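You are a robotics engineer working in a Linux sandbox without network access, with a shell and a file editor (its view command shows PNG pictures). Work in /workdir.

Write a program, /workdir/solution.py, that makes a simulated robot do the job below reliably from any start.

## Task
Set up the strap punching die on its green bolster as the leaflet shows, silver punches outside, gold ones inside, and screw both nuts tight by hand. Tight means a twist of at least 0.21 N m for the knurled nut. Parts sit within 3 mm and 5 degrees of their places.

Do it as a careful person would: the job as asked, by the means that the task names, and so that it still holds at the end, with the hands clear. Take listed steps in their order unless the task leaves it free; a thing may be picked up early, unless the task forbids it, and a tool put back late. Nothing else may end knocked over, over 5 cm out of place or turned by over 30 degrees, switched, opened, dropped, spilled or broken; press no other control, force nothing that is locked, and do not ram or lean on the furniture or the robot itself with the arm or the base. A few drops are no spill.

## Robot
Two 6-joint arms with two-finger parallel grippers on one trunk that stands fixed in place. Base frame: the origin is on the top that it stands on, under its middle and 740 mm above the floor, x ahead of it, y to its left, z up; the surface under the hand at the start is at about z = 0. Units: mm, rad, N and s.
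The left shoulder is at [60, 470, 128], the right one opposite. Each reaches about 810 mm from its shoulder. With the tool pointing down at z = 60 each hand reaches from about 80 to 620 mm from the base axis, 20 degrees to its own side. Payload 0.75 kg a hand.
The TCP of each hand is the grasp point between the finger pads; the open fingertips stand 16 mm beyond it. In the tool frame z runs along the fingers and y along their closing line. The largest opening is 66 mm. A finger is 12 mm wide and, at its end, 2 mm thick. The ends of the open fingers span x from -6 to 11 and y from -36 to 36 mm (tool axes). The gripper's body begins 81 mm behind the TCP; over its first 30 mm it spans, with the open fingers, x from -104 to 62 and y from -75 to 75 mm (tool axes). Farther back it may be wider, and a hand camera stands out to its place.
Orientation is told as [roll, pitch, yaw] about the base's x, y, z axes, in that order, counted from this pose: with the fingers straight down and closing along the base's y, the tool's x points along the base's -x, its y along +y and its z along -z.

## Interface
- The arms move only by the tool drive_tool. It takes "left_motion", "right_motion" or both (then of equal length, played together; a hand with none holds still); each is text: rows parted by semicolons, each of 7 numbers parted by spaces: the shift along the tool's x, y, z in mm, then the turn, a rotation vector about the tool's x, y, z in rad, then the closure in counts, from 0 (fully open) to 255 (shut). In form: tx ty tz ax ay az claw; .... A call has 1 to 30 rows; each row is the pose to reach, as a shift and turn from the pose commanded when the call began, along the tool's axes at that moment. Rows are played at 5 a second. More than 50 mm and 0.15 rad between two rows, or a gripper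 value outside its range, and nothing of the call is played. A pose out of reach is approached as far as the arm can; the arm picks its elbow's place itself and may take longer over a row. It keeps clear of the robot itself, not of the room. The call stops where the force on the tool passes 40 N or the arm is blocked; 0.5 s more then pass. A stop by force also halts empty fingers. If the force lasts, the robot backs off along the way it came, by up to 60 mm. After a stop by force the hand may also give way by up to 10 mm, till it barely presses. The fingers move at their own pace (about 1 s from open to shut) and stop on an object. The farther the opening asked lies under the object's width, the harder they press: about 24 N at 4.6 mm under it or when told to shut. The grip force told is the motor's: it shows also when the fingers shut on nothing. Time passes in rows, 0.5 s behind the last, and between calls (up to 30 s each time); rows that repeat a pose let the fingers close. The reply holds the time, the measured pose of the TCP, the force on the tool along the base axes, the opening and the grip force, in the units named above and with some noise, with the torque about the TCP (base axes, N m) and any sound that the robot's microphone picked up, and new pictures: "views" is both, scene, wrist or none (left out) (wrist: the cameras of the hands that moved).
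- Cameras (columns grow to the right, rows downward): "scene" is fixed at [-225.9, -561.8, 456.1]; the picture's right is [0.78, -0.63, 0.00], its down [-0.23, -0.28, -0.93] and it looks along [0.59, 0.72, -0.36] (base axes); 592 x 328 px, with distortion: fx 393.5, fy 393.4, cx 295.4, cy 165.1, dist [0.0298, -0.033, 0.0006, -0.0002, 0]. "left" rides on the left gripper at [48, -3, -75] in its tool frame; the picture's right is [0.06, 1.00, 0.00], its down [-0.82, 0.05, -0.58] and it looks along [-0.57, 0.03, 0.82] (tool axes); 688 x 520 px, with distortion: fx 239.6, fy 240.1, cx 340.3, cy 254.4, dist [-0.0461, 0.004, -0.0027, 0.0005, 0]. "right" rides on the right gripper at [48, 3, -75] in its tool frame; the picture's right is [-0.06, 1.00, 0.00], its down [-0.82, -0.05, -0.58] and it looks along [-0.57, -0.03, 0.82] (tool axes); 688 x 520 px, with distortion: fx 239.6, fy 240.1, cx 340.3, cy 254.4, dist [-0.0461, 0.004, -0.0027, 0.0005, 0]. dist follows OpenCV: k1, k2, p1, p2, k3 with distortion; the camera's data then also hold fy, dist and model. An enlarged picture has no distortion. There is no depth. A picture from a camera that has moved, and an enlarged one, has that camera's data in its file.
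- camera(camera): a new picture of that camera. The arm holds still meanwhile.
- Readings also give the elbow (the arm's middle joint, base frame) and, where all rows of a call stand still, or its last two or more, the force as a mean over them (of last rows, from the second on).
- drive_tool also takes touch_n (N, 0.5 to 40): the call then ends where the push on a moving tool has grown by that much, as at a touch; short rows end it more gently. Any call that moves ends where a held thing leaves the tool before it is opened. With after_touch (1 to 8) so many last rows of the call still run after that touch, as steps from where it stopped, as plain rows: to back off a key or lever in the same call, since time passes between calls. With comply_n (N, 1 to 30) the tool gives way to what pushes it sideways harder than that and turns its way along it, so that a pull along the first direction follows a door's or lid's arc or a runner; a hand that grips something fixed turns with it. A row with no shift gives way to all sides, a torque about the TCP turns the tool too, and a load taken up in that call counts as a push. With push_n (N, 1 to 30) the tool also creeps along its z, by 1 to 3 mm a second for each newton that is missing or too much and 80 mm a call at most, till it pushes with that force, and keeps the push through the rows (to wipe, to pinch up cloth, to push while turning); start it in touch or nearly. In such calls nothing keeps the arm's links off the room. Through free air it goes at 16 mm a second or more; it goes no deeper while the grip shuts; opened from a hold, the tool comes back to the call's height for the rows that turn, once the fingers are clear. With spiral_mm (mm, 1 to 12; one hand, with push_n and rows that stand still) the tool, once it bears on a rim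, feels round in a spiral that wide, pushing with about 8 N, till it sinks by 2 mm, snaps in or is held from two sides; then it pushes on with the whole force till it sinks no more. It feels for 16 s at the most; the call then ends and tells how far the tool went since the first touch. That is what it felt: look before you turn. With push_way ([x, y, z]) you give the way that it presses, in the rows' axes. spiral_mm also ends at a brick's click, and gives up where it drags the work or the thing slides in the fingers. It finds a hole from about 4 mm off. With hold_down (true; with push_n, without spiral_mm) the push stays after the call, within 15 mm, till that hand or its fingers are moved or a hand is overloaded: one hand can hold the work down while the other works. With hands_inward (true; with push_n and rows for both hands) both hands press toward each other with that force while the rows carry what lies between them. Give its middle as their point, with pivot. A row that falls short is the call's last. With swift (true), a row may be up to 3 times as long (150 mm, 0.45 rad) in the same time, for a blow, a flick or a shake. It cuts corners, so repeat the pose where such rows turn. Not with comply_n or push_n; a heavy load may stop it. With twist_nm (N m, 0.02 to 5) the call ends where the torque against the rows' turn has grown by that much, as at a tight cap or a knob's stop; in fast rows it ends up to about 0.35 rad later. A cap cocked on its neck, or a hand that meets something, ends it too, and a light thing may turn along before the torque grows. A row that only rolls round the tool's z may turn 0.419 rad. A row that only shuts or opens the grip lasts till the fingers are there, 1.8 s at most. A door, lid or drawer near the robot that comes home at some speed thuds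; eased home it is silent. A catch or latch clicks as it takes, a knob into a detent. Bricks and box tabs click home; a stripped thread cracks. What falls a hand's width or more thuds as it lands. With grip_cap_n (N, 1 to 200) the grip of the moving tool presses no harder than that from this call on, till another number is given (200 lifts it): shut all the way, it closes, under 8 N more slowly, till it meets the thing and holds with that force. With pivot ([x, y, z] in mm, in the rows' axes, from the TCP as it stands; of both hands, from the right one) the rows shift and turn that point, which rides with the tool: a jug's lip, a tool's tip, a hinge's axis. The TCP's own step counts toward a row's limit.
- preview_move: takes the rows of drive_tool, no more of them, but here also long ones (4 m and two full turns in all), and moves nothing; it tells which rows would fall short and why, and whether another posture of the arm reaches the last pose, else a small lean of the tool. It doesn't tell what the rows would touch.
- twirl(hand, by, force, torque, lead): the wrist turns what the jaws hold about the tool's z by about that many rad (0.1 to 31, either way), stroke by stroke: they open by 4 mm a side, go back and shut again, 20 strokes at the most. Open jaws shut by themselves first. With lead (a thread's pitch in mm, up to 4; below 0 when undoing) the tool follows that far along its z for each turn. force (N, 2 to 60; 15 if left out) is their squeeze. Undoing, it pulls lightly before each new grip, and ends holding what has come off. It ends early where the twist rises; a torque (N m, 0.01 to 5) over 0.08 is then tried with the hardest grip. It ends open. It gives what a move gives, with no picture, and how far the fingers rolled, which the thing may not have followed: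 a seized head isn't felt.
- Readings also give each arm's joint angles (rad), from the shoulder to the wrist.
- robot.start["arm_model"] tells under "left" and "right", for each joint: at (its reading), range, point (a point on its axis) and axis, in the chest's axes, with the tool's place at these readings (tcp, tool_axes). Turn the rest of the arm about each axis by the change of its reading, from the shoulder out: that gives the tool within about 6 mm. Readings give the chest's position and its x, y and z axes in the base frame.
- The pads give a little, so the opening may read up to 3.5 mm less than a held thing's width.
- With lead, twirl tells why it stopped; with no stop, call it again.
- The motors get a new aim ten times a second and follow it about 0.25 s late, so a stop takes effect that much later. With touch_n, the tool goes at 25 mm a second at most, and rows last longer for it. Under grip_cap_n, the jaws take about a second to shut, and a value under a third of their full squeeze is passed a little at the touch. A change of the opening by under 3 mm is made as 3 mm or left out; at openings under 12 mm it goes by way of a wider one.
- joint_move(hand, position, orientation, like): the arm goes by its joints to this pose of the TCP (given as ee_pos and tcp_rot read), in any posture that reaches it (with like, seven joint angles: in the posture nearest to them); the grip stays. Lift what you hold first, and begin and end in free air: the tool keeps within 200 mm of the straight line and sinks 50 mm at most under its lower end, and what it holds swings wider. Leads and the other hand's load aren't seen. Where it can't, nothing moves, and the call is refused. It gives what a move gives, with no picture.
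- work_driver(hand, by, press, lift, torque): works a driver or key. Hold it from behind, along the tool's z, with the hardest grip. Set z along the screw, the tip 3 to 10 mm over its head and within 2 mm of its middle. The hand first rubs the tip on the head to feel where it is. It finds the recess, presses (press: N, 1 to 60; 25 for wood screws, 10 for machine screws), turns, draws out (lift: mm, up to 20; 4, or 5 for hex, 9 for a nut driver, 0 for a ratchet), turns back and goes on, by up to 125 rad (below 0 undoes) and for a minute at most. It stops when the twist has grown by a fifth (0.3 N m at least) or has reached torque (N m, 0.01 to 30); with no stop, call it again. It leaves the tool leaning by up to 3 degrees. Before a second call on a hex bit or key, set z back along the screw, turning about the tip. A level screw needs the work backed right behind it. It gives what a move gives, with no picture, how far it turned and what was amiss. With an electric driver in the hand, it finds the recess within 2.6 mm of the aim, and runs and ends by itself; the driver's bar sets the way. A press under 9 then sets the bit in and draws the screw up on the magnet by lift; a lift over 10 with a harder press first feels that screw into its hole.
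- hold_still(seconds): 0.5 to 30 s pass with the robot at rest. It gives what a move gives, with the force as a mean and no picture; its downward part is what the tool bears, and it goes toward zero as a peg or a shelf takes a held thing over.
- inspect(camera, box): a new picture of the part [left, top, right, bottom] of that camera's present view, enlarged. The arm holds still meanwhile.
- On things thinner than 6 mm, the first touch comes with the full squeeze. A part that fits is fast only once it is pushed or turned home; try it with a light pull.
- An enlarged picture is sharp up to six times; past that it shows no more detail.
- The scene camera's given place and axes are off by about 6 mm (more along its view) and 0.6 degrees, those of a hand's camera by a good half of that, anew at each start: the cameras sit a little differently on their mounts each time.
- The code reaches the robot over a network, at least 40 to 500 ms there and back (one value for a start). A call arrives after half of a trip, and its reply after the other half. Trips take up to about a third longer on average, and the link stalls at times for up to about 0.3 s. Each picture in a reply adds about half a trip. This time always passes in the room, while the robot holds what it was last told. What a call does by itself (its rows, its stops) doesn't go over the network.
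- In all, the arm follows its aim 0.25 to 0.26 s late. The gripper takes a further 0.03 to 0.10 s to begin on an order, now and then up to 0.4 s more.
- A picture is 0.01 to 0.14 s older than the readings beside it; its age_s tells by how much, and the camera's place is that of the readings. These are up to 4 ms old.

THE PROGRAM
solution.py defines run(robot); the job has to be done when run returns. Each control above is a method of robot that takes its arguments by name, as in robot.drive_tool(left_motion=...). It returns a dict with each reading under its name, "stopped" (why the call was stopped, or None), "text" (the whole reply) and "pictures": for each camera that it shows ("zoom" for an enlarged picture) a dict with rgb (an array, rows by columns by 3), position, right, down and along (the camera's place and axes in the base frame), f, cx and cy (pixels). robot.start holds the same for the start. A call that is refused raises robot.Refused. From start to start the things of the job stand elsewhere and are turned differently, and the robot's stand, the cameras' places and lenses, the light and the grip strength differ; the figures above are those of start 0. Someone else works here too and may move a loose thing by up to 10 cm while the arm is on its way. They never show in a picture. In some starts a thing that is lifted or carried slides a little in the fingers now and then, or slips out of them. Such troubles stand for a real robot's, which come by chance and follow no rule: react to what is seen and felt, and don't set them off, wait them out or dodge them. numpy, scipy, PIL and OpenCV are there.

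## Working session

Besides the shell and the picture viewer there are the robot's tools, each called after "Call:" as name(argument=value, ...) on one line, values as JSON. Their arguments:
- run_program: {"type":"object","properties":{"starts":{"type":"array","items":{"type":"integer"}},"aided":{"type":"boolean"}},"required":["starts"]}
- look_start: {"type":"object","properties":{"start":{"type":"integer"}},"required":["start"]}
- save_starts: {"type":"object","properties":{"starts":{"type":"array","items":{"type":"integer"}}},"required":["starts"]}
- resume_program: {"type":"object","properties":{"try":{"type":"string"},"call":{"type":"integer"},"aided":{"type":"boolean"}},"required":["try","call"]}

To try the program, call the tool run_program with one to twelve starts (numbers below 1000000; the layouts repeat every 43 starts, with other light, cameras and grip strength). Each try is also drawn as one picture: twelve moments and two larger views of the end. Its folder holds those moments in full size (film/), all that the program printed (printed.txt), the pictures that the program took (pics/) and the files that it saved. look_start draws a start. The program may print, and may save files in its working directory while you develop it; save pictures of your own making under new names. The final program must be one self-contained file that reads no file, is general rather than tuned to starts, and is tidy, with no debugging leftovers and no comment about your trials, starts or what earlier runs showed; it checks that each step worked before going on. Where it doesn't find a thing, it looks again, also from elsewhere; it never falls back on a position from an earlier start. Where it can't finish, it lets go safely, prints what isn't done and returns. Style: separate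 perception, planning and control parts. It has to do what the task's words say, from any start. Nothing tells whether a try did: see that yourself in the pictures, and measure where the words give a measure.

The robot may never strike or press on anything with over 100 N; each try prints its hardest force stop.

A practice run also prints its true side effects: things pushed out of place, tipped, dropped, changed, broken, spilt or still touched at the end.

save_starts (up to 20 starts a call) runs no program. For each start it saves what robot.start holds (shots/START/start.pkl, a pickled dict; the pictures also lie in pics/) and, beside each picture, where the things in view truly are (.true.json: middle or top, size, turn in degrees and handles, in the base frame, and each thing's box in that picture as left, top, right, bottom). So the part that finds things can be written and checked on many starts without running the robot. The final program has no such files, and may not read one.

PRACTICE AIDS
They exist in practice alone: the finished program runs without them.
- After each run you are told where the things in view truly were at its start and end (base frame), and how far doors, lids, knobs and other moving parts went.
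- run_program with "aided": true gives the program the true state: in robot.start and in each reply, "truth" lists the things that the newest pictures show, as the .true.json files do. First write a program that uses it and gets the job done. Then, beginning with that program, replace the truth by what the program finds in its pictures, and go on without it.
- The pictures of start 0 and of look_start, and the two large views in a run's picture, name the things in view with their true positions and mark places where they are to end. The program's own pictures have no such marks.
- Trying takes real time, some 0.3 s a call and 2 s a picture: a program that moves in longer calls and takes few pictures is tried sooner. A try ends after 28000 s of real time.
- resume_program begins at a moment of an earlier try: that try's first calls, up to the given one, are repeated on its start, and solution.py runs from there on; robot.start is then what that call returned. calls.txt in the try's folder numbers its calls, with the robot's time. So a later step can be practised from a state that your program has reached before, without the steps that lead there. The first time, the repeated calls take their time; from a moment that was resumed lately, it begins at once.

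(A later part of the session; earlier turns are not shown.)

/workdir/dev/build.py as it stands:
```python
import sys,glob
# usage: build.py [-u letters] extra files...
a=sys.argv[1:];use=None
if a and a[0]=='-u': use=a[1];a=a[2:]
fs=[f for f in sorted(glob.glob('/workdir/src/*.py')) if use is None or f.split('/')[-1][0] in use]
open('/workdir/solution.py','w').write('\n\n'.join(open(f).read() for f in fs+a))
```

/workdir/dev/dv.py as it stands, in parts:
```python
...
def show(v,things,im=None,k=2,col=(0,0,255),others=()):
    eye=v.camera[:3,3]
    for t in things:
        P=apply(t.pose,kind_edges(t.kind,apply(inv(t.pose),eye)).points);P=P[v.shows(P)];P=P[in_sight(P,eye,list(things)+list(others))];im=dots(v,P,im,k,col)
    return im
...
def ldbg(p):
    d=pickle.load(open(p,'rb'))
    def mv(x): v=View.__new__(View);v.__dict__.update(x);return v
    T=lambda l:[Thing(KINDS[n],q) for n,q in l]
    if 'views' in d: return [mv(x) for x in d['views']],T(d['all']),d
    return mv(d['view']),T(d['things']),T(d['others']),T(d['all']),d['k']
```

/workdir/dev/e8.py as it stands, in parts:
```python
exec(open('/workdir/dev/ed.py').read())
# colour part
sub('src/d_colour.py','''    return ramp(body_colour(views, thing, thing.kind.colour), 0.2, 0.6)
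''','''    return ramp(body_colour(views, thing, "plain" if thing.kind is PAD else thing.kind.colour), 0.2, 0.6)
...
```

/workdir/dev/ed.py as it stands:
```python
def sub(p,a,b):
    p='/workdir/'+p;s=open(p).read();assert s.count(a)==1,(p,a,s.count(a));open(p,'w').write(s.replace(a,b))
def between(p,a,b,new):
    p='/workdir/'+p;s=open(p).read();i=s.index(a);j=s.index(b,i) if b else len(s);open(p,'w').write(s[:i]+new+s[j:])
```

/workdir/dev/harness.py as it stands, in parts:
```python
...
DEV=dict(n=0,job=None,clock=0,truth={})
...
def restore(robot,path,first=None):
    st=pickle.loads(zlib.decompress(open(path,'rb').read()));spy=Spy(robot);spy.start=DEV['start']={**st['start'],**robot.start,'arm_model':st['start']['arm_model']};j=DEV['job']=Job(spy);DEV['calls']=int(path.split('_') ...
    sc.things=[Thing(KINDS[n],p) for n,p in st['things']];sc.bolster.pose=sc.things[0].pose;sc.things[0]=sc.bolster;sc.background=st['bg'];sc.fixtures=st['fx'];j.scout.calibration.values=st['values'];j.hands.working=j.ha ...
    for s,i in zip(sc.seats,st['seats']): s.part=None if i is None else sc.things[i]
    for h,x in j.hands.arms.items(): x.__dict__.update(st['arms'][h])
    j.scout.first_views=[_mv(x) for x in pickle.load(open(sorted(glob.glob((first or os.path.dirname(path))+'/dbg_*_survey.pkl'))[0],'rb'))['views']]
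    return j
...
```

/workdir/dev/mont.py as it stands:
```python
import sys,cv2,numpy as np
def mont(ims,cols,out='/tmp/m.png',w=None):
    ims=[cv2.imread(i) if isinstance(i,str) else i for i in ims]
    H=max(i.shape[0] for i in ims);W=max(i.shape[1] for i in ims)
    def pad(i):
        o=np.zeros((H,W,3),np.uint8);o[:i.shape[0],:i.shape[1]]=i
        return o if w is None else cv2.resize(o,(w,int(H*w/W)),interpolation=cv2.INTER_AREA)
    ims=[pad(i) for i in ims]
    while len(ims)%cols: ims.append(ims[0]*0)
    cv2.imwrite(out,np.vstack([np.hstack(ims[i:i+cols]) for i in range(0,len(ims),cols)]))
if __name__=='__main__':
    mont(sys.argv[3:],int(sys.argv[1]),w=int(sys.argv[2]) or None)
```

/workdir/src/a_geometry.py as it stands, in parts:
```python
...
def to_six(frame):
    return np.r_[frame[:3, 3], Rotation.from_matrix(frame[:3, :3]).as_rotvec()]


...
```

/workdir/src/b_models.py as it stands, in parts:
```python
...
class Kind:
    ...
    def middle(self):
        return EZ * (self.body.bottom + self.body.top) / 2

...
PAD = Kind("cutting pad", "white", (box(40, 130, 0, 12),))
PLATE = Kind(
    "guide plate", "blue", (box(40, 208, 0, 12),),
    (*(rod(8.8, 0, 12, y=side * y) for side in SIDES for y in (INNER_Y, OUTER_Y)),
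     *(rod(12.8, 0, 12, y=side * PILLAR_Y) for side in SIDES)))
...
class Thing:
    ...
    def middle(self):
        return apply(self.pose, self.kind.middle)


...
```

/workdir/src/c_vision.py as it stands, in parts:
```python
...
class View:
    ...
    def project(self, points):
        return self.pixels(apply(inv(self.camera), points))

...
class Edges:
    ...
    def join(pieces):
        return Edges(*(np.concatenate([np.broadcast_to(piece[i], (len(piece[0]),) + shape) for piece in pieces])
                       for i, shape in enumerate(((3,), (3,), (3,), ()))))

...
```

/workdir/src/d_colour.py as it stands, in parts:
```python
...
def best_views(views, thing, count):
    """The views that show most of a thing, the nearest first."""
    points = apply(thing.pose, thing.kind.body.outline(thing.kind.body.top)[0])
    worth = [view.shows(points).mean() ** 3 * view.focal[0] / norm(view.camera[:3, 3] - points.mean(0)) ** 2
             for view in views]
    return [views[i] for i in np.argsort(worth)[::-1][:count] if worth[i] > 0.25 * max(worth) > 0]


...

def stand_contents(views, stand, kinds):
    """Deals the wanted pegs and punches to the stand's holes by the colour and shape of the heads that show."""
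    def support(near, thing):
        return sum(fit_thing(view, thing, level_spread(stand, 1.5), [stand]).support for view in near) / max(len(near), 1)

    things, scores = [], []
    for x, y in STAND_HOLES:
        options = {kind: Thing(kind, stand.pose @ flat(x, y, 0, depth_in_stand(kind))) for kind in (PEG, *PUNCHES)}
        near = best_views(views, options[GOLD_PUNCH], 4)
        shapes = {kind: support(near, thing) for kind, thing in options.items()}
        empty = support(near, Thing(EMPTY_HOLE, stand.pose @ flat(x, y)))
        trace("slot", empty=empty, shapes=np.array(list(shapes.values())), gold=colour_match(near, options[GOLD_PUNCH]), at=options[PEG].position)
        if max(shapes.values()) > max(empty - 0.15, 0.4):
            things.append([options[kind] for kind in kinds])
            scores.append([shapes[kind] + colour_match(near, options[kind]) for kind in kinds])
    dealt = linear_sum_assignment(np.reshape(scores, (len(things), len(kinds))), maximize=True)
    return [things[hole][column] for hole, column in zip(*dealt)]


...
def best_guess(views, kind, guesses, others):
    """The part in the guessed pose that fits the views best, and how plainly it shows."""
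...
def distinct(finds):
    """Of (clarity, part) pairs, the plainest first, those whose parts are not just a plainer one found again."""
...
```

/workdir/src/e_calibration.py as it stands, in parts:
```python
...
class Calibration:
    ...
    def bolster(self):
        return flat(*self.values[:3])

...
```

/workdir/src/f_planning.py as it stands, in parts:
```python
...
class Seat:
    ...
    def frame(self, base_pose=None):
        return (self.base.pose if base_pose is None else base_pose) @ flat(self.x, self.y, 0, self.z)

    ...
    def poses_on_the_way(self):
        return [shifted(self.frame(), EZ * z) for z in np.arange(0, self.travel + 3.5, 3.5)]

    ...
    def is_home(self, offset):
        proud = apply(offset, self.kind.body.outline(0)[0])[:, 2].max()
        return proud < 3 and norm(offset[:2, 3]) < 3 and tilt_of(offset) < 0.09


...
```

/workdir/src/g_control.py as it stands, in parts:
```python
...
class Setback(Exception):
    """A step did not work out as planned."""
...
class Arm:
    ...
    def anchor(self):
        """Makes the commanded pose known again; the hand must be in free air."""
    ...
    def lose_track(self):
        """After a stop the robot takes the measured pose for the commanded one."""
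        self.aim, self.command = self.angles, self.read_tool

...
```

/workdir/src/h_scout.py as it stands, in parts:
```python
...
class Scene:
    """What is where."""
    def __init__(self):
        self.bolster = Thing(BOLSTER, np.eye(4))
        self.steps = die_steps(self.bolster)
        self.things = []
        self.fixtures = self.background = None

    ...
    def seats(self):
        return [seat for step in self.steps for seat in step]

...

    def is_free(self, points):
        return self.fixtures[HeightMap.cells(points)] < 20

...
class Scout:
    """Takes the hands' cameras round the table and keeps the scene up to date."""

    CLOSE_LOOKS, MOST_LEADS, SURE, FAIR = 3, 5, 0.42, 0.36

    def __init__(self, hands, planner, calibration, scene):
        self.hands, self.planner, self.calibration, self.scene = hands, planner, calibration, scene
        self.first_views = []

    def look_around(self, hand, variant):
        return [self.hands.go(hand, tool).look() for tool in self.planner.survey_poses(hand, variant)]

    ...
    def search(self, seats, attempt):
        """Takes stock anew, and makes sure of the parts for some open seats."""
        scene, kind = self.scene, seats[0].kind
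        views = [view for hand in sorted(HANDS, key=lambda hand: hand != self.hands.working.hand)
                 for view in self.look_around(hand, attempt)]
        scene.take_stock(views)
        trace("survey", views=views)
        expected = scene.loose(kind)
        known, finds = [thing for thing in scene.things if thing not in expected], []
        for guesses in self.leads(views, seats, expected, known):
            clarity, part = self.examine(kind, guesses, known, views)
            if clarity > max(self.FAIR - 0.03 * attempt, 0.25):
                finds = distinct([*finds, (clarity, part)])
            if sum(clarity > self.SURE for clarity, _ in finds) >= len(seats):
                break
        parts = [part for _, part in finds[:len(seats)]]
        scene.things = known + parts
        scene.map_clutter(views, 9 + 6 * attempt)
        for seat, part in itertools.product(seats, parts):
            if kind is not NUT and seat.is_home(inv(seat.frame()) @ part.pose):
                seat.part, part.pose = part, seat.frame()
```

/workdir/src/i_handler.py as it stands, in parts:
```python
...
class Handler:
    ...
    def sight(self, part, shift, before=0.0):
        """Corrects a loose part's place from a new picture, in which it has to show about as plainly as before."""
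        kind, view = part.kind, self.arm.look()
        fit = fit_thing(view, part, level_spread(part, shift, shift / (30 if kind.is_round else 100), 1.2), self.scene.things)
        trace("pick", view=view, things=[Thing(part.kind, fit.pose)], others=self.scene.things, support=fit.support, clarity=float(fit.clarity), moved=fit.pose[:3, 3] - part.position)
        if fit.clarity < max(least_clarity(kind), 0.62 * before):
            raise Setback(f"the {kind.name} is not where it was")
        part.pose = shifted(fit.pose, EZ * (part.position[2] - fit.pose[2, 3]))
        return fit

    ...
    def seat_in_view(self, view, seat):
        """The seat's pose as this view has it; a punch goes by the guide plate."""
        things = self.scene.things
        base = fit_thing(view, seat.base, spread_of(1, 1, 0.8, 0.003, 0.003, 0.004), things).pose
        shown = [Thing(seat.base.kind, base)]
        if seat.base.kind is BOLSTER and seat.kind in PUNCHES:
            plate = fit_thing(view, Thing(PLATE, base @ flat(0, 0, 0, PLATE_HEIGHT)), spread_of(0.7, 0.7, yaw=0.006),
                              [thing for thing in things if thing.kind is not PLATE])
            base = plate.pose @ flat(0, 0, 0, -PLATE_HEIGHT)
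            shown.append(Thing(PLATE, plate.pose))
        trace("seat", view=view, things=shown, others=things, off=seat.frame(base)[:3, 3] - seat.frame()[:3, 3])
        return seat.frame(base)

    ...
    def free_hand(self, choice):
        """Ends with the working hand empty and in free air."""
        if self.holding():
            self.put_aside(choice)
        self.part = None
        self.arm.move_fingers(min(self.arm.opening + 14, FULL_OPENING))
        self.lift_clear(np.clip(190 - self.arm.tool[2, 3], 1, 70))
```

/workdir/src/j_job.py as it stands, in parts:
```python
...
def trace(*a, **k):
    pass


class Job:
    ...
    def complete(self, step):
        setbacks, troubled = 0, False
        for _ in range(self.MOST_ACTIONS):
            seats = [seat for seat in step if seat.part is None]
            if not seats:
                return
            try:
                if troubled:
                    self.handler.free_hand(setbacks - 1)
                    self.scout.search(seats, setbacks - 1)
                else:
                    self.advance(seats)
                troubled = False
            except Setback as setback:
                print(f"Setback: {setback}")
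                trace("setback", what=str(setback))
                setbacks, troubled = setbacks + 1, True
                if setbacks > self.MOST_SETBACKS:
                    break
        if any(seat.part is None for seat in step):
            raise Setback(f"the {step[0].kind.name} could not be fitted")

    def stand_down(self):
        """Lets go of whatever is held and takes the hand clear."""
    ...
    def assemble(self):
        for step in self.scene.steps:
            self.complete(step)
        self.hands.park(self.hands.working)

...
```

```bash
cd /workdir; grep -vE " (slot|found|lead) " runs/020_start24/trace.txt | cut -c1-210 | head -48; python3 dev/sum.py 020_start25 020_start28 020_start29 020_start30 020_start31 | cut -c1-260 | head -40
```

```text
14 c58 t114 survey 
15 c58 t114 plan kind=cutting pad y=0 cost=0.23 to=[318.85  -8.72  18.  ] drag=False tilts=[0. 0.] how=('left', 0)
16 c61 t150 pick support=1.00 clarity=0.70 moved=[ 2.65  1.33 -1.27]
17 c64 t156 pick support=1.00 clarity=0.69 moved=[-0.02  0.24 -0.88]
18 c65 t157 down miss=[ 0.29  1.19 -0.73]
19 c66 t157 pick support=1.00 clarity=0.65 moved=[ 0.05 -0.   -0.83]
20 c67 t159 grip opening=39.00 miss=[ 0.1   1.29 -1.62]
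21 c69 t161 hand support=0.90 sought=71 hold=None change=[-0.17 -0.32 -0.02  0.32  0.05  0.12]
22 c72 t169 setback what=the left arm did not arrive: stopped in row 3 (left hand): the held thing left the tool; the commanded pose is now the measured one
36 c101 t209 survey 
37 c108 t235 exam clarity=0.47 at=[ 486.66 -559.07   33.05] tilt=0.79
38 c108 t235 exam clarity=0.47 at=[ 486.66 -559.07   33.05] tilt=0.79
39 c108 t235 exam clarity=0.47 at=[ 486.66 -559.07   33.05] tilt=0.79
40 c108 t235 plan kind=cutting pad y=0 cost=4.15 to=[318.85  -8.72  18.  ] drag=False tilts=[1. 0.] how=('right', 12)
41 c111 t244 pick support=0.59 clarity=0.36 moved=[13.09 -0.92  0.27]
42 c111 t244 setback what=the cutting pad is not where it was
56 c139 t283 survey 
57 c146 t312 exam clarity=0.45 at=[ 498.1  -555.35   11.83] tilt=6.41
58 c146 t312 exam clarity=0.45 at=[ 498.1  -555.35   11.83] tilt=6.41
59 c146 t312 exam clarity=0.45 at=[ 498.1  -555.35   11.83] tilt=6.41
60 c146 t312 plan kind=cutting pad y=0 cost=4.32 to=[318.85  -8.72  18.  ] drag=False tilts=[6. 0.] how=('right', 6)
61 c149 t320 pick support=0.59 clarity=0.37 moved=[ 8.17 -2.28 -0.63]
62 c149 t320 setback what=the cutting pad is not where it was
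76 c178 t361 survey 
77 c185 t387 exam clarity=0.46 at=[ 510.   -556.49   10.3 ] tilt=5.82
78 c185 t387 exam clarity=0.46 at=[ 510.   -556.49   10.3 ] tilt=5.82
79 c185 t387 exam clarity=0.46 at=[ 510.   -556.49   10.3 ] tilt=5.82
80 c185 t387 plan kind=cutting pad y=0 cost=11.22 to=[170. -30.   0.] drag=False tilts=[6. 0.] how=('right', 18)
81 c188 t397 pick support=0.44 clarity=0.30 moved=[8.87 4.51 0.65]
82 c188 t397 setback what=the cutting pad is not where it was
96 c217 t436 survey 
97 c224 t459 exam clarity=0.47 at=[ 513.69 -558.24   22.04] tilt=1.86
98 c224 t459 exam clarity=0.47 at=[ 513.69 -558.24   22.04] tilt=1.86
99 c224 t459 exam clarity=0.47 at=[ 513.69 -558.24   22.04] tilt=1.86
100 c224 t459 plan kind=cutting pad y=0 cost=3.76 to=[318.85  -8.72  18.  ] drag=False tilts=[2. 0.] how=('right', 10)
101 c227 t468 pick support=0.54 clarity=0.34 moved=[7.98 2.51 0.53]
102 c227 t468 setback what=the cutting pad is not where it was
116 c255 t507 survey 
117 c262 t533 exam clarity=0.47 at=[ 522.44 -557.78   10.35] tilt=3.07
118 c262 t533 exam clarity=0.47 at=[ 522.44 -557.78   10.35] tilt=3.07
119 c262 t533 exam clarity=0.47 at=[ 522.44 -557.78   10.35] tilt=3.07
120 c262 t533 plan kind=cutting pad y=0 cost=4.16 to=[318.85  -8.72  18.  ] drag=False tilts=[3. 0.] how=('right', 8)
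121 c265 t542 pick support=0.52 clarity=0.33 moved=[ 8.07 -2.65  0.57]
122 c265 t542 setback what=the cutting pad is not where it was
== 020_start25
 S
15 t123 pad l,0 c0.28 p7p6p6h9h9Lh9Lh9 d1.1 h9 d1.2 h9Lh9Lh9Lh9 d1.9 h9 d4.9 H2/21 ck0.74(-0.1,-0.1,-1.0)
52 t218 peg r,0 c0.95 p6p5p5h9h9Lh9Lh9 d4.5 H3/4 ck0.63(-0.1,-0.1,0.0)
71 t269 peg r,0 c2.28 p6p5p5h9h8Lh8 d4.8 H0/13 ck0.61(-0.5,-0.2,-0.5)
87 t310 bush r,0 c0.45 p6p6p5h8h7Lh9 d6.1 H2/3 ck0.68(-0.6,1.0,0.6)
103 t354 bush l,0 c1.93 p6p6p6h8h8Lh8 d5.2 H1/3 ck0.63(0.5,-0.1,0.7)
119 t410 plate l,0 c1.65 p8p8p7h9h8Lh8 d3.8 H4/3 ck0.80(0.3,-0.3,-0.6)
135 t452 punch r,0 c0.06 p4p3p4h9h9Lh9Lh9 d2.9 H6/4 ck0.47(-0.1,0.5,-0.2)
154 t503 punch r,0 c0.32 p5p3p4h9h9Lh8 d2.1 h8 d8.9 H3/20 ck0.46(0.1,0.6,-0.5)
173 t547 punch r,0 c0.10 p4p3p4h7h8Lh9 d1.9 h7 d5.6 H5/8 ck0.52(0.0,0.1,0.3)
192 t589 punch r,11 c0.81 p4p4p4h8h8Lh8Lh9 d1.4 h9 d7.7 H6/5 ck0.52(-0.0,0.4,0.3)
214 t638 spring l,0 c0.46 p6p6p6h9h9Lh9 d5.3 H3/5 ck0.63(1.1,-0.9,-0.3)
230 t690 spring r,24 c3.37 p6p5p4h8h8Lh8 d6.7 H3/9 ck0.58(0.2,1.2,0.0)
246 t748 bar r,0 c0.31 p4p4p6h9h9Lh9 d5.6 H3/17 ck0.53(-0.2,0.5,-0.9)
262 t788 nut r,11 c1.65 p6p6p6h9h9Lh9Lh9 d2.3 h9 d4.0 H7/15
282 t833 nut r c0.01 p6p6p4 n7.0 n6.0 n4.5 n3.2 n2.4 n1.0 n-0.2! n-0.2 T0.34
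324 t993 nut l,11 c1.89 p6p5p4h9h9Lh9Lh9Lh9 d4.3 H4/12
344 t1063 nut l c0.01 p6p6p5 n7.4 n6.7 n5.3 n4.4 n3.1 n2.2 n1.2! n-0.8 T0.39
== 020_start28
 S
15 t118 pad l,0 c0.28 p7p7p7h9h9Lh9Lh9Lh9 d1.9 h9 d4.6 H5/7 ck0.74(0.0,0.3,-0.9)
40 t203 peg r,0 c1.00 p5p4p4h8h7Lh8 d4.9 H2/14 ck0.61(-0.1,-0.0,-0.9)
56 t252 peg r,0 c2.66 p5p5p5h8h8Lh7 d1.4 h8 d9.8 H3/3 ck0.59(-0.2,0.2,-0.5)
75 t301 bush l,0 c0.46 p6p6p5h8h8Lh8 d3.2 H2/4 ck0.57(0.2,-0.6,0.8)
91 t355 bush r,24 c8.17 p5p5p5h9h9Lh9Lh8 d4.2 H4/5 ck0.49(-0.2,0.7,0.7)
110 t426 plate l,11 c3.97 p7p7p7h9h8Lh8Lh8 d-0.7 h8 d3.4 H5/3 ck0.78(0.5,-0.4,-0.5)
132 t488 punch r,0 c0.11 p3p3p3h7h7Lh8Lh7Lh8 d1.9 h7 d8.4 H3/15 ck0.37(-0.4,0.4,-0.5)
157 t548 punch r,0 c0.94 p3p3p3h7h8Lh8Lh7Lh8 d2.4 h6 d5.8 H3/22 ck0.36(-0.3,0.2,-0.6)
182 t597 punch r,0 c0.10 p3p2p3h6h7Lh7Lh7Lh8 d2.8 H5/10 ck0.47(-0.7,-0.2,0.3)
204 t646 punch r,11 c1.17 p3p3p3h8h8Lh9 d3.0 H4/4 ck0.49(0.1,0.4,0.6)
220 t682 spring r,0 c0.46 p6p6p6h9h9Lh9Lh9 d6.3 H3/9 ck0.63(0.3,0.9,-0.0)
239 t723 spring l,0 c0.62 p6p6p6h9h9Lh9 d2.0 h9 d11.9 H3/12 ck0.61(0.3,-0.6,-0.5)
258 t779 bar r,0 c0.52 p4p4p3h9h9Lh9Lh9 d0.4 h9 d0.4 h9Lh9Lh9Lh9 d0.3 h9 d2.7 H7/23 ck0.43(0.4,0.8,-0.9)
295 t847 nut r,0 c0.59 p5p5p4h9h9Lh9Lh9 d-0.9 h9 d-0.9 h9Lh9Lh9 d5.5 H5/13
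324 t906 nut r c0.01 p5p5p4 n7.1 n5.7 n4.9 n4.0 n2.6 n1.2 n0.5! n-0.6 T0.42
361 t1052 nut l,11 c1.61 p6p5p4h8h9Lh9Lh9 d4.0 H4/12
378 t1106 nut l c0.01 p6p6p5 n7.2 n6.3 n5.2 n4.2 n2.5 n1.6 n0.7! n-1.4 T0.36
== 020_start29
 S
```

```bash
cd /workdir; grep "found kind=cutting" runs/020_start24/trace.txt | cut -c1-160; cat > dev/t25.py <<'E'
exec(open('/workdir/dev/dv.py').read())
vs,al,_=ldbg('runs/020_start24/dbg_036_survey.pkl');sc=Scene();sc.bolster.pose=al[0].pose;seat=sc.seats[0];known=[t for t in al if t.kind is not PAD]
c,p=best_guess(vs,PAD,seat.poses_on_the_way(),known);print(c,to_six(inv(seat.frame())@p.pose),seat.is_home(inv(seat.frame())@p.pose))
def crop(v,t,k):
    im=show(v,[t],k=k);u=(v.project(t.middle[None])[0]*k).astype(int);im=np.pad(im,((200,200),(250,250),(0,0)));return im[u[1]:u[1]+400,u[0]:u[0]+500]
a=crop(best_views(vs,p,1)[0],p,3)
v,ts,*_=ldbg('runs/020_start24/dbg_037_exam.pkl');b=crop(v,ts[0],2)
cv2.imwrite('/tmp/m.png',np.hstack([a,b]))
E
rm -f /tmp/m.png; python3 dev/t25.py; python3 - <<'E'
import glob,re,collections
D=collections.defaultdict(list)
for f in sorted(glob.glob('/workdir/runs/01[6-9]*/trace.txt')+glob.glob('/workdir/runs/02*/trace.txt')):
    kind=None
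    for l in open(f):
        m=re.search(r'plan kind=(\w+ \w+)',l)
        if m: kind=m[1];n=0
        m=re.search(r' pick .*clarity=([\d.]+)',l)
        if m and n==0: D[kind].append(float(m[1]));n=1
import numpy as np
for k,v in D.items(): print(k,len(v),np.percentile(v,[0,5,15,50,100]).round(2))
E
```

```text
9 c58 t114 found kind=cutting pad scores=[(0.81, 118, 268), (0.53, 496, -557), (0.45, 526, -176)]
31 c101 t209 found kind=cutting pad scores=[(0.55, 496, -557), (0.46, 539, -176), (0.37, 534, -20)]
51 c139 t283 found kind=cutting pad scores=[(0.61, 501, -559), (0.49, 536, 114), (0.41, 525, -174)]
71 c178 t361 found kind=cutting pad scores=[(0.61, 514, -557), (0.47, 533, 112), (0.43, 530, -175)]
91 c217 t436 found kind=cutting pad scores=[(0.58, 526, -557), (0.44, 539, -175), (0.4, 573, -514)]
111 c255 t507 found kind=cutting pad scores=[(0.63, 524, -561), (0.45, 536, 112), (0.44, 528, -176)]
0.7236461043357849 [-0.77  3.5   2.98  0.03  0.   -0.01] False
cutting pad 37 [0.3  0.34 0.7  0.73 0.77]
gauge peg 55 [0.39 0.52 0.55 0.61 0.67]
spacer bush 47 [0.56 0.59 0.61 0.66 0.74]
guide plate 26 [0.7  0.74 0.76 0.8  0.84]
gold punch 52 [0.34 0.35 0.38 0.44 0.56]
silver punch 45 [0.33 0.34 0.37 0.41 0.48]
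die spring 52 [0.05 0.46 0.61 0.67 0.72]
striker bar 22 [0.42 0.46 0.47 0.5  0.6 ]
knurled nut 47 [0.17 0.45 0.56 0.61 0.73]
screw nut 44 [0.56 0.58 0.61 0.66 0.73]
```

View /tmp/m.png

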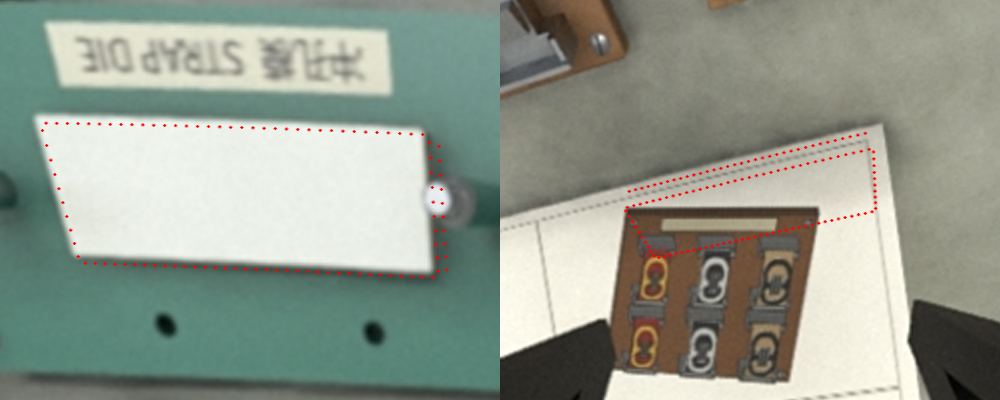

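```bash
cd /workdir; python3 - <<'E'
exec(open('dev/ed.py').read())
sub('src/d_colour.py','''def stand_contents(''','''def sure_clarity(kind):
    """How plainly a part that is sought has to show for the search to end."""
    return 0.6 if kind in (PAD, PLATE) else 0.42


def stand_contents(''')
sub('src/h_scout.py','''    CLOSE_LOOKS, MOST_LEADS, SURE, FAIR = 3, 5, 0.42, 0.36''','''    CLOSE_LOOKS, MOST_LEADS = 3, 5''')
sub('src/h_scout.py','''        self.things = []
''','''        self.things, self.missed_at = [], []
''')
sub('src/h_scout.py','''    def is_free(self, points):''','''    def doubt(self, part):
        """Grows with each time that a hand came to a part's place in vain."""
        return 0.1 * sum(norm(place - part.middle) < 35 for place in self.missed_at)

    def is_free(self, points):''')
sub('src/h_scout.py','''            if clarity > max(self.FAIR - 0.03 * attempt, 0.25):
                finds = distinct([*finds, (clarity, part)])
            if sum(clarity > self.SURE for clarity, _ in finds) >= len(seats):''','''            if clarity > sure_clarity(kind) - min(0.06 + 0.03 * attempt, 0.17):
                finds = distinct([*finds, (clarity - scene.doubt(part), part)])
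            if sum(clarity > sure_clarity(kind) for clarity, _ in finds) >= len(seats):''')
sub('src/i_handler.py','''            raise Setback(f"the {kind.name} is not where it was")''','''            self.scene.missed_at.append(part.middle)
            raise Setback(f"the {kind.name} is not where it was")''')
E
cat > dev/res24.py <<'E'
def run(robot):
    j=restore(robot,'/workdir/runs/020_start24/state_58.pkl');DEV['calls']=72
    j.hands.working=j.hands.arms['left']
    j.hands.arms['right'].anchor();j.hands.working.lose_track()
    try:
        j.handler.free_hand(0);j.scout.search(j.scene.steps[0],0);j.assemble();print('done')
    except Exception as e: print(traceback.format_exc()[-500:])
E
python3 dev/build.py dev/harness.py dev/res24.py
```

```text
(no output)
```

Call:
resume_program(try="020_start24", call=72)

```text
start 24: the program ran to its end; ended at 1293 s after 650 calls; force stops 0; side effects: none; picture: runs/021_start24/film.png
truly, at the start (base frame, mm): cutting pad middle [118.0, 270.0, 6.0], turned 167.0 degrees; guide plate middle [324.0, 252.0, 6.0], turned -94.0 degrees; striker bar middle [481.0, -91.0, 5.0], turned -90.0 degrees; wide hole punch middle [376.0, -181.0, 34.0], turned -103.0 degrees; fine hole punch middle [367.0, -224.0, 34.0], turned -103.0 degrees; fine hole punch middle [328.0, -170.0, 34.0], turned -103.0 degrees; wide hole punch middle [308.0, -256.0, 34.0], turned -103.0 degrees; gauge peg middle [318.0, -213.0, 45.0], turned -103.0 degrees; spacer bush middle [253.0, -94.0, 8.0], turned -145.0 degrees; die spring middle [230.0, 144.0, 20.0], turned -60.0 degrees; gauge peg middle [357.0, -267.0, 45.0], turned -103.0 degrees; spacer bush middle [406.0, -81.0, 8.0], turned -166.0 degrees; die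 spring middle [398.0, 333.0, 20.0], turned 99.0 degrees; knurled nut middle [129.0, -112.0, 8.0], turned 111.0 degrees; knurled nut middle [231.0, -239.0, 8.0], turned 9.0 degrees; punch stand middle [342.0, -219.0, 22.0], turned -103.0 degrees
truly, at the end (base frame, mm): cutting pad middle [316.0, -9.0, 24.0], turned 90.0 degrees; guide plate middle [315.0, -10.0, 44.0], turned -90.0 degrees; striker bar middle [315.0, -11.0, 95.0], turned -90.0 degrees; wide hole punch middle [316.0, 39.0, 59.0], turned -59.0 degrees; fine hole punch middle [315.0, -26.0, 59.0], turned -90.0 degrees; fine hole punch middle [316.0, 7.0, 59.0], turned -47.0 degrees; wide hole punch middle [316.0, -58.0, 59.0], turned -75.0 degrees; gauge peg middle [357.0, -50.0, 23.0], turned -135.0 degrees; die spring middle [315.0, -97.0, 70.0], turned -52.0 degrees; gauge peg middle [357.0, 30.0, 23.0], turned -45.0 degrees; spacer bush middle [315.0, -98.0, 30.0], turned -117.0 degrees; die spring middle [315.0, 77.0, 70.0], turned 68.0 degrees; knurled nut middle [315.0, 78.0, 107.0], turned 147.0 degrees; knurled nut middle [315.0, -98.0, 107.0], turned 33.0 degrees; slotted loop middle [260.0, -420.0, 24.0], turned -1.0 degrees; slotted loop middle [260.0, -480.0, 24.0], turned 1.0 degrees
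done
```

```bash
cd /workdir; python3 dev/sum.py 021_start24 020_start29 020_start30 020_start31 | cut -c1-200 | grep -vE "^[0-9]+ t[0-9]+ (peg|bush|punch|spring) .* ck0.[3-9]" | head -50; grep -E "exam|plan kind=(cutting|striker)" runs/021_start24/trace.txt | uniq -f1 | cut -c1-170
```

```text
== 021_start24
 S X0.46@487,-561,32/0.3 X0.73@319,-6,26/1.6
21 t256 pad r,1 c0.15 p7p7p7h9h9Lh9Lh9Lh9 d4.4 H3/12 ck0.76(0.6,0.7,-0.8)
107 t464 plate l,0 c1.23 p7p7p7h9h8Lh7Lh8 d1.7 h8 d8.4 H3/14 ck0.76(0.5,-0.6,-0.3)
255 t800 bar r,6 c8.74 DRAG p4p5p5
261 t826 bar r,0 c0.56 p5p5p5h9h9Lh9Lh9 d1.7 h9 d7.3 H2/25 ck0.52(-0.6,0.6,0.1)
283 t870 nut r,0 c0.47 p6p5p5h7h9Lh9Lh9Lh9 d5.4 H4/15
303 t918 nut r c0.01 p6p5p4 n7.6 n6.5 n5.4 n4.1 n3.2 n1.9 n1.2! n0.8 T0.35
358 t1075 nut l,11 c1.16 p6p6p4h8h9Lh9Lh8 d4.2 H4/9
375 t1134 nut l c0.01 p6p6p5 n7.5 n6.3 n5.3 n4.3 n2.9 n1.9 n1.1! n-0.3 T0.36
== 020_start29
 S
15 t125 pad l,0 c0.13 p6p6p6h9h9Lh9Lh9 d1.9 h9 d4.5 H4/11 ck0.73(0.1,0.5,-0.5)
113 t411 plate l,0 c1.26 p6p6p6h8h7Lh7Lh7 d5.2 H5/5 ck0.68(0.3,-0.5,0.4)
234 t729 bar r,0 c0.31 p4p5p5h9h9Lh9 d3.8 H2/18 ck0.50(-0.3,0.5,-1.0)
250 t778 nut r,0 c0.42 p5p5p4h9h9Lh9Lh9Lh9 d3.4 H4/13
270 t828 nut r c0.01 p6p5p4 n7.2 n6.2 n5.3 n4.1 n2.8 n1.6 n0.6! n0.3 T0.36
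312 t980 nut r,24 c2.67 p6p5p4h8h9Lh9Lh8Lh8Lh8 d2.3 h9 d6.7 H5/16
338 t1039 nut l c0.01 p6p5p4 n7.7 n6.4 n5.4 n4.5 n3.1 n2.0 n0.8! n0.2 T0.39
== 020_start30
 S
15 t128 pad l,0 c0.30 p7p7p7h9h9Lh9Lh9 d1.0 h9 d4.5 H3/5 ck0.76(0.6,-0.6,-1.2)
116 t460 plate l,11 c4.21 p7p7p7h9h7Lh7Lh7 d3.3 H3/5 ck0.76(-0.2,-0.5,-0.3)
246 t835 bar l,0 c0.28 p5p5p6h9h9Lh9 d4.0 H3/18 ck0.53(-0.2,-0.0,-0.6)
262 t890 nut r,0 c0.43 p5p4p4h7h9Lh9Lh9Lh9 d4.3 H5/6
282 t945 nut r c0.00 p6p5p4 n7.8 n6.9 n5.7 n4.3 n3.3 n2.3 n1.0! n0.2 T0.32
333 t1107 nut r,35 c4.73 p4p4p4h8h8Lh8Lh8Lh7Lh8Lh8Lh8Lh8Lh7 d0.5 h7 d1.5 h8Lh7 d0.7 h8 d7.7 H3/13
380 t1202 nut l c0.02 p6p6p4 n7.3 n6.5 n5.2 n4.5 n2.9 n1.4 n0.9! n1.1 T0.32
== 020_start31
 S
15 t127 pad l,0 c0.19 p7p7p7h9h9Lh9Lh9 d3.2 H1/13 ck0.78(0.1,0.4,-0.9)
110 t425 plate r,11 c3.54 p7p7p7h9h8Lh8 d2.8 H4/13 ck0.77(0.4,0.5,-0.5)
243 t786 bar r,0 c0.30 p5p6p6h9h9Lh9 d3.1 H3/22 ck0.57(-0.4,0.3,0.0)
259 t825 nut r,0 c0.43 p7p6p5h8h9Lh9 d6.5 H4/12
273 t865 nut r c0.01 p6p6p5 n6.7 n5.9 n4.7 n3.6 n2.4 n1.5 n0.4! n-0.0 T0.40
308 t1011 nut l,24 c3.23 p7p7p7h9h9Lh9Lh9Lh9 d1.7 h9 d5.2 H5/20
331 t1083 nut l c0.01 p7p7p5 n7.0 n5.8 n4.7 n3.5 n2.2 n1.2 n0.1! n-0.8 T0.38
15 c109 t234 exam clarity=0.46 at=[ 487.47 -560.85   32.19] tilt=0.33
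18 c118 t256 exam clarity=0.73 at=[319.07  -6.42  26.33] tilt=1.64
21 c118 t256 plan kind=cutting pad y=0 cost=0.15 to=[318.85  -8.72  18.  ] drag=False tilts=[2. 0.] how=('right', 1)
255 c469 t800 plan kind=striker bar y=0 cost=8.74 to=[447.07 -89.19   0.  ] drag=True tilts=[0. 0.] how=('right', 6)
261 c482 t826 plan kind=striker bar y=0 cost=0.56 to=[318.85  -8.72  90.  ] drag=False tilts=[0. 0.] how=('right', 0)
```

View /workdir/runs/021_start24/film.png

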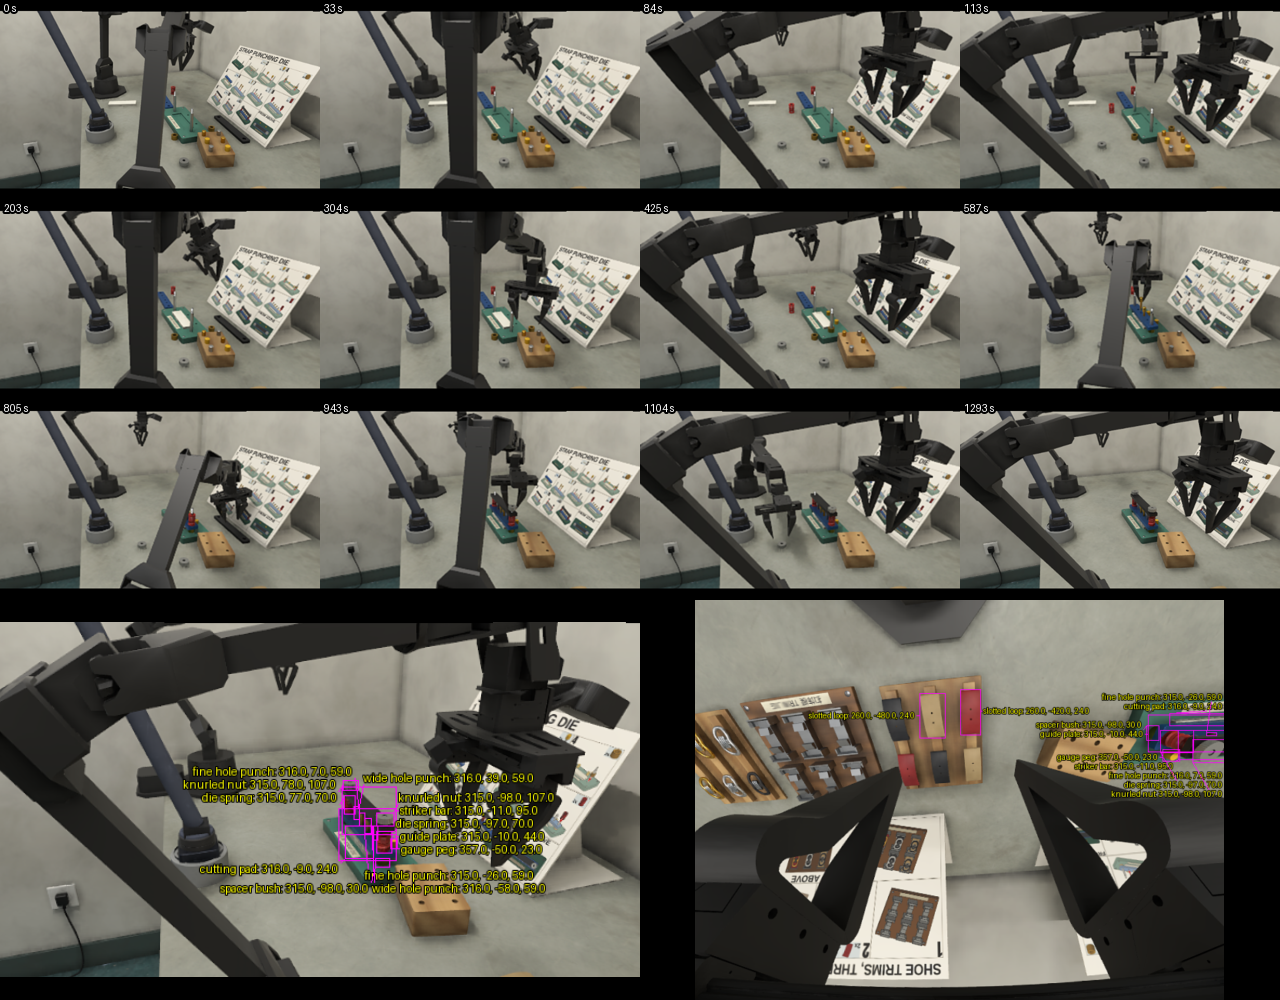

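```bash
cd /workdir; python3 - <<'E'
import glob,re,numpy as np
for f in sorted(glob.glob('runs/019*/trace.txt')+glob.glob('runs/02*/trace.txt')):
    free=[];tw=[];out=[]
    def flush():
        global free,tw
        if tw:
            t=np.array(tw);out.append('free %.2f..%.2f peak %.2f n%d lag %.0f (first %.0f) turned %.0f'%(min(free),max(free),np.convolve(t[:,0],[.5,.5]).max(),len(t),t[-1,1],t[0,1],t[-1,2]-t[0,2]))
        free=[];tw=[]
    for l in open(f):
        if 'plan kind=' in l: flush()
        m=re.search(r'stroke stopped=None.*twist=(-?[\d.]+)',l)
        if m: free.append(float(m[1]))
        m=re.search(r'twist twist=(-?[\d.]+) lag=(-?[\d.]+) roll=(-?[\d.]+)',l)
        if m: tw.append([float(x) for x in m.groups()])
    flush();print(f[5:16],' | '.join(out))
E
grep " twist " runs/020_start30/trace.txt | cut -d' ' -f5-7 | tr '\n' ';' | cut -c1-1500
```

```text
019_start23 free 0.00..0.13 peak 0.36 n11 lag 56 (first 29) turned 173 | free 0.00..0.09 peak 0.38 n5 lag 53 (first 32) turned 58
019_start24 free 0.01..0.06 peak 0.33 n5 lag 48 (first 32) turned 63 | free 0.00..0.07 peak 0.34 n5 lag 46 (first 28) turned 62
019_start26 free 0.03..0.06 peak 0.34 n4 lag 52 (first 29) turned 37 | free 0.00..0.04 peak 0.32 n8 lag 46 (first 19) turned 114
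019_start27 free 0.01..0.09 peak 0.36 n3 lag 60 (first 40) turned 20 | free 0.01..0.06 peak 0.35 n14 lag 56 (first 32) turned 236
019_start38 free -0.01..0.07 peak 0.34 n10 lag 50 (first 20) turned 151 | free 0.02..0.09 peak 0.37 n19 lag 56 (first 29) turned 333
019_start39 free 0.02..0.06 peak 0.34 n4 lag 46 (first 29) turned 43 | free -0.01..0.09 peak 0.33 n16 lag 54 (first 28) turned 274
020_start24 
020_start25 free 0.02..0.08 peak 0.33 n8 lag 48 (first 20) turned 112 | free 0.02..0.07 peak 0.38 n5 lag 55 (first 31) turned 56
020_start28 free 0.01..0.07 peak 0.38 n3 lag 52 (first 21) turned 9 | free -0.01..0.05 peak 0.33 n13 lag 49 (first 27) turned 219
020_start29 free 0.00..0.08 peak 0.32 n10 lag 59 (first 25) turned 146 | free 0.02..0.07 peak 0.37 n23 lag 44 (first 26) turned 423
020_start30 free -0.01..0.07 peak 0.33 n19 lag 47 (first 30) turned 343 | free 0.01..0.08 peak 0.33 n9 lag 54 (first 34) turned 140
020_start31 free -0.03..0.06 peak 0.35 n3 lag 54 (first 29) turned 16 | free 0.00..0.08 peak 0.36 n14 lag 90 (first 62) turned 232
021_start24 free 0.01..0.09 peak 0.33 n20 lag 44 (first 32) turned 368 | free -0.00..0.07 peak 0.33 n6 lag 49 (first 27) turned 78
twist=0.15 lag=29.74 roll=-2809.59;twist=0.22 lag=38.17 roll=-2798.02;twist=0.22 lag=36.24 roll=-2776.09;twist=0.24 lag=32.46 roll=-2752.32;twist=0.09 lag=24.74 roll=-2724.60;twist=0.11 lag=24.12 roll=-2703.98;twist=0.08 lag=27.28 roll=-2687.13;twist=0.06 lag=23.95 roll=-2663.81;twist=0.12 lag=28.04 roll=-2647.90;twist=0.05 lag=22.05 roll=-2621.91;twist=0.09 lag=27.37 roll=-2607.23;twist=0.14 lag=33.53 roll=-2593.38;twist=0.19 lag=34.67 roll=-2574.53;twist=0.21 lag=32.85 roll=-2552.70;twist=0.22 lag=38.67 roll=-2538.53;twist=0.28 lag=45.72 roll=-2525.57;twist=0.28 lag=40.46 roll=-2500.32;twist=0.33 lag=50.69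 roll=-2490.54;twist=0.32 lag=46.59 roll=-2466.44;twist=0.11 lag=34.21 roll=-2814.61;twist=0.29 lag=46.90 roll=-2807.30;twist=0.28 lag=50.48 roll=-2790.87;twist=0.31 lag=51.27 roll=-2771.67;twist=0.30 lag=53.32 roll=-2753.72;twist=0.34 lag=59.26 roll=-2739.66;twist=0.30 lag=52.55 roll=-2712.95;twist=0.33 lag=57.45 roll=-2697.84;twist=0.32 lag=53.81 roll=-2674.21;
```

```bash
cd /workdir; python3 - <<'E'
exec(open('dev/ed.py').read())
sub('src/i_handler.py','''        shown = [Thing(seat.base.kind, base)]
''','')
sub('src/i_handler.py','''            shown.append(Thing(PLATE, plate.pose))
''','')
sub('src/i_handler.py','things=shown, others','things=[Thing(seat.base.kind, base)], others')
sub('src/j_job.py','''        except Setback as setback:
            self.stand_down()
            undone = ", ".join(seat.kind.name for seat in self.scene.seats if seat.part is None)
            print(f"Stopped: {setback}. Not done''','''        except (Setback, ArithmeticError, ValueError) as trouble:
            self.stand_down()
            undone = ", ".join(seat.kind.name for seat in self.scene.seats if seat.part is None)
            print(f"Stopped: {trouble}. Not done''')
E
cat > dev/final.py <<'E'
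import ast,glob,re
s='\n\n'.join(open(f).read() for f in sorted(glob.glob('/workdir/src/*.py')))
drop=set()
def is_trace(n): return isinstance(n,ast.Expr) and isinstance(n.value,ast.Call) and getattr(n.value.func,'id','')=='trace'
for n in ast.walk(ast.parse(s)):
    if is_trace(n): drop|=set(range(n.lineno,n.end_lineno+1))
    if isinstance(n,ast.FunctionDef) and n.name=='trace': drop|=set(range(n.lineno,n.end_lineno+3))
s=''.join(l for i,l in enumerate(s.splitlines(True),1) if i not in drop)
ast.parse(s);assert 'trace' not in s
open('/workdir/solution.py','w').write(s)
E
python3 dev/final.py; wc solution.py; python3 -m pyflakes solution.py 2>&1 | head; awk 'length>120{print FILENAME":"FNR": "length}' solution.py | tr '\n' ' '; python3 - <<'E'
import ast,re,collections
s=open('/workdir/solution.py').read();t=ast.parse(s)
words=collections.Counter(re.findall(r'\w+',s))
names=set()
for n in ast.walk(t):
    if isinstance(n,(ast.FunctionDef,ast.ClassDef)): names.add(n.name)
    if isinstance(n,ast.Name) and isinstance(n.ctx,ast.Store): names.add(n.id)
    if isinstance(n,ast.Attribute) and isinstance(n.ctx,ast.Store): names.add(n.attr)
print('\nonce:',[n for n in names if words[n]==1])
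for f in ast.walk(t):
    if isinstance(f,ast.FunctionDef):
        st={n.id for n in ast.walk(f) if isinstance(n,ast.Name) and isinstance(n.ctx,ast.Store)}|{a.arg for a in f.args.args}
        ld={n.id for n in ast.walk(f) if isinstance(n,ast.Name) and isinstance(n.ctx,ast.Load)}
        if st-ld-{'_','self','cls'}: print(f.name,st-ld-{'_','self','cls'})
E
sed -n 1,96p src/b_models.py
```

```text
  2284  12172 105526 solution.py
python3.13: No module named pyflakes
solution.py:173: 123 solution.py:240: 125 solution.py:613: 125 solution.py:857: 122 solution.py:888: 124 solution.py:902: 126 solution.py:951: 126 solution.py:1085: 127 solution.py:1384: 122 solution.py:1410: 122 solution.py:1427: 122 solution.py:1628: 123 solution.py:1813: 123 solution.py:1891: 126 solution.py:1950: 131 solution.py:2205: 126 
once: []
places_aside {'stance'}
# ======================================================================================
# Models of the things
# ======================================================================================


@dataclass(frozen=True)
class Prism:
    """An upright solid with a rounded rectangle for its plan; it may have a chamfer or fillet and a tapered point."""
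    half_x: float
    half_y: float
    radius: float
    bottom: float
    top: float
    x: float = 0.0
    y: float = 0.0
    chamfer: float = 0.0
    fillet: float = 0.0
    taper: float = 0.0
    point: float = 0.0

    def inset(self, z):
        return (np.clip(z - self.top + self.chamfer + self.fillet, 0, self.chamfer + self.fillet)
                + np.interp(z, (self.bottom, self.bottom + self.point), (self.taper, 0)))

    def plan_distance(self, points):
        dx = np.abs(points[..., 0] - self.x) - (self.half_x - self.radius)
        dy = np.abs(points[..., 1] - self.y) - (self.half_y - self.radius)
        return np.hypot(np.maximum(dx, 0), np.maximum(dy, 0)) + np.minimum(np.maximum(dx, dy), 0) - self.radius

    def contains(self, points, margin=0.0):
        z = points[..., 2]
        return (self.plan_distance(points) + self.inset(z) < margin) & (z > self.bottom - margin) & (z < self.top + margin)

    def outline(self, z):
        """Points round the plan at height z, with their outward normals; corners are left out."""
        if self.radius == self.half_x == self.half_y:
            count = int(np.clip(4 * self.radius, 24, 36))
            angles = (np.arange(count) + 0.5) * 2 * np.pi / count
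            normals = np.c_[np.cos(angles), np.sin(angles), 0 * angles]
            return normals * (self.radius - self.inset(z)) + (self.x, self.y, z), normals
        points, normals = [], []
        for normal, along, depth, length in ((EX, EY, self.half_x, self.half_y), (EY, EX, self.half_y, self.half_x)):
            span = length - self.radius - 2
            steps = np.linspace(-span, span, int(np.clip(span / 1.8, 5, 36)))
            for side in (1, -1):
                points.append(side * depth * normal + steps[:, None] * along)
                normals.append(np.tile(side * normal, (len(steps), 1)))
        return np.vstack(points) + (self.x, self.y, z), np.vstack(normals)


def box(width, length, bottom, top, x=0.0, y=0.0, corner=0.0):
    return Prism(width / 2, length / 2, corner, bottom, top, x, y)


def rod(diameter, bottom, top, x=0.0, y=0.0, **bevels):
    return Prism(diameter / 2, diameter / 2, diameter / 2, bottom, top, x, y, **bevels)


@dataclass(frozen=True)
class Kind:
    """What a thing looks like. Its frame lies in the middle of its underside, y along its length."""
    name: str
    colour: str
    solids: tuple
    holes: tuple = ()
    labels: tuple = ()

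    @property
    def body(self):
        return self.solids[0]

    @property
    def is_round(self):
        return self.body.half_x == self.body.half_y

    @property
    def middle(self):
        return EZ * (self.body.bottom + self.body.top) / 2

    @property
    def has_shank(self):
        return self.body.bottom > 10


BOLSTER_TOP, POCKET_FLOOR, PILLAR_Y, PILLAR_TOP, STUD_TOP = 22.0, 18.0, 88.0, 98.0, 114.5
PEG_HOLES = ((42.0, 40.0), (42.0, -40.0))
INNER_Y, OUTER_Y, PLATE_HEIGHT = 16.0, 48.0, 38.0
STAND_TOP = 44.0
STAND_HOLES = tuple(itertools.product((-25.0, 25.0), (-44.0, 0.0, 44.0)))
SIDES = (1, -1)

BOLSTER = Kind(
    "bolster", "green",
    (box(110, 250, 0, BOLSTER_TOP, x=5, corner=8),
     *(rod(12, BOLSTER_TOP, PILLAR_TOP, y=side * PILLAR_Y) for side in SIDES),
     *(rod(8, PILLAR_TOP, STUD_TOP, y=side * PILLAR_Y) for side in SIDES)),
```

```bash
cd /workdir; cp solution.py /tmp/before.py; awk 'length>120' solution.py
```

```text
        return (self.plan_distance(points) + self.inset(z) < margin) & (z > self.bottom - margin) & (z < self.top + margin)
STAND = Kind("punch stand", "wood", (box(84, 132, 0, STAND_TOP),), tuple(rod(9, 5, STAND_TOP, x, y) for x, y in STAND_HOLES))
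    """In the tool's frame, how far from its true place a held part shows: a nut seems 2 mm lower along the line of sight."""
        return sum(fit_thing(view, thing, level_spread(stand, 1.5), [stand]).support for view in near) / max(len(near), 1)
    on_side = Kind(kind.name, "steel" if kind is NUT else kind.colour, (rod(2 * kind.body.radius, height - 5, height + 5),))
            matches += plan_matches(views, shape, 6 if top.kind is STAND else 2, *zip(corners.min(0)[:2], corners.max(0)[:2]),
        if not any(solid.contains(apply(inv(other.pose), axis), 1).any() for _, other in kept for solid in other.kind.solids):
    levels, back, front, thickness = (-70, -44, -20, 4, 16), (-29, -29, -17, -6, -1.5), (29, 29, 17, 12, 9), (30, 30, 19, 8, 2)
            take = leave and cost + leave.cost < best.cost and self.stance(hand, kind, source, hold, heights, True, spins)
            frames += best_apart([(each, pose(position=point)) for each, point in zip(worth, points) if each > 25], 70, 2)
        for x, y in ((20, 0), (-20, 0), (38, 0), (-38, 0), (0, 45), (0, -45), (20, 45), (-20, 45), (20, -45), (-20, -45)):
        count = int(np.ceil(12 * max(norm(steps[:, :3], axis=1).max() / 38, norm(steps[:, 3:], axis=1).max() / 0.12, 0.1)))
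            views += [self.hands.go(hand, tool).look() for tool in self.planner.viewpoints(hand, self.calibration.bolster)]
        fit = fit_thing(view, part, level_spread(part, shift, shift / (30 if kind.is_round else 100), 1.2), self.scene.things)
        stances = (self.planner.stance(self.arm.hand, kind, replace(station, drop=station.drop + extra), self.hold, heights, False)
        legs = {(part, seat): self.planner.route(part.kind, scene.source(part), seat, scene.loose(STAND), scene.heights(part))
```

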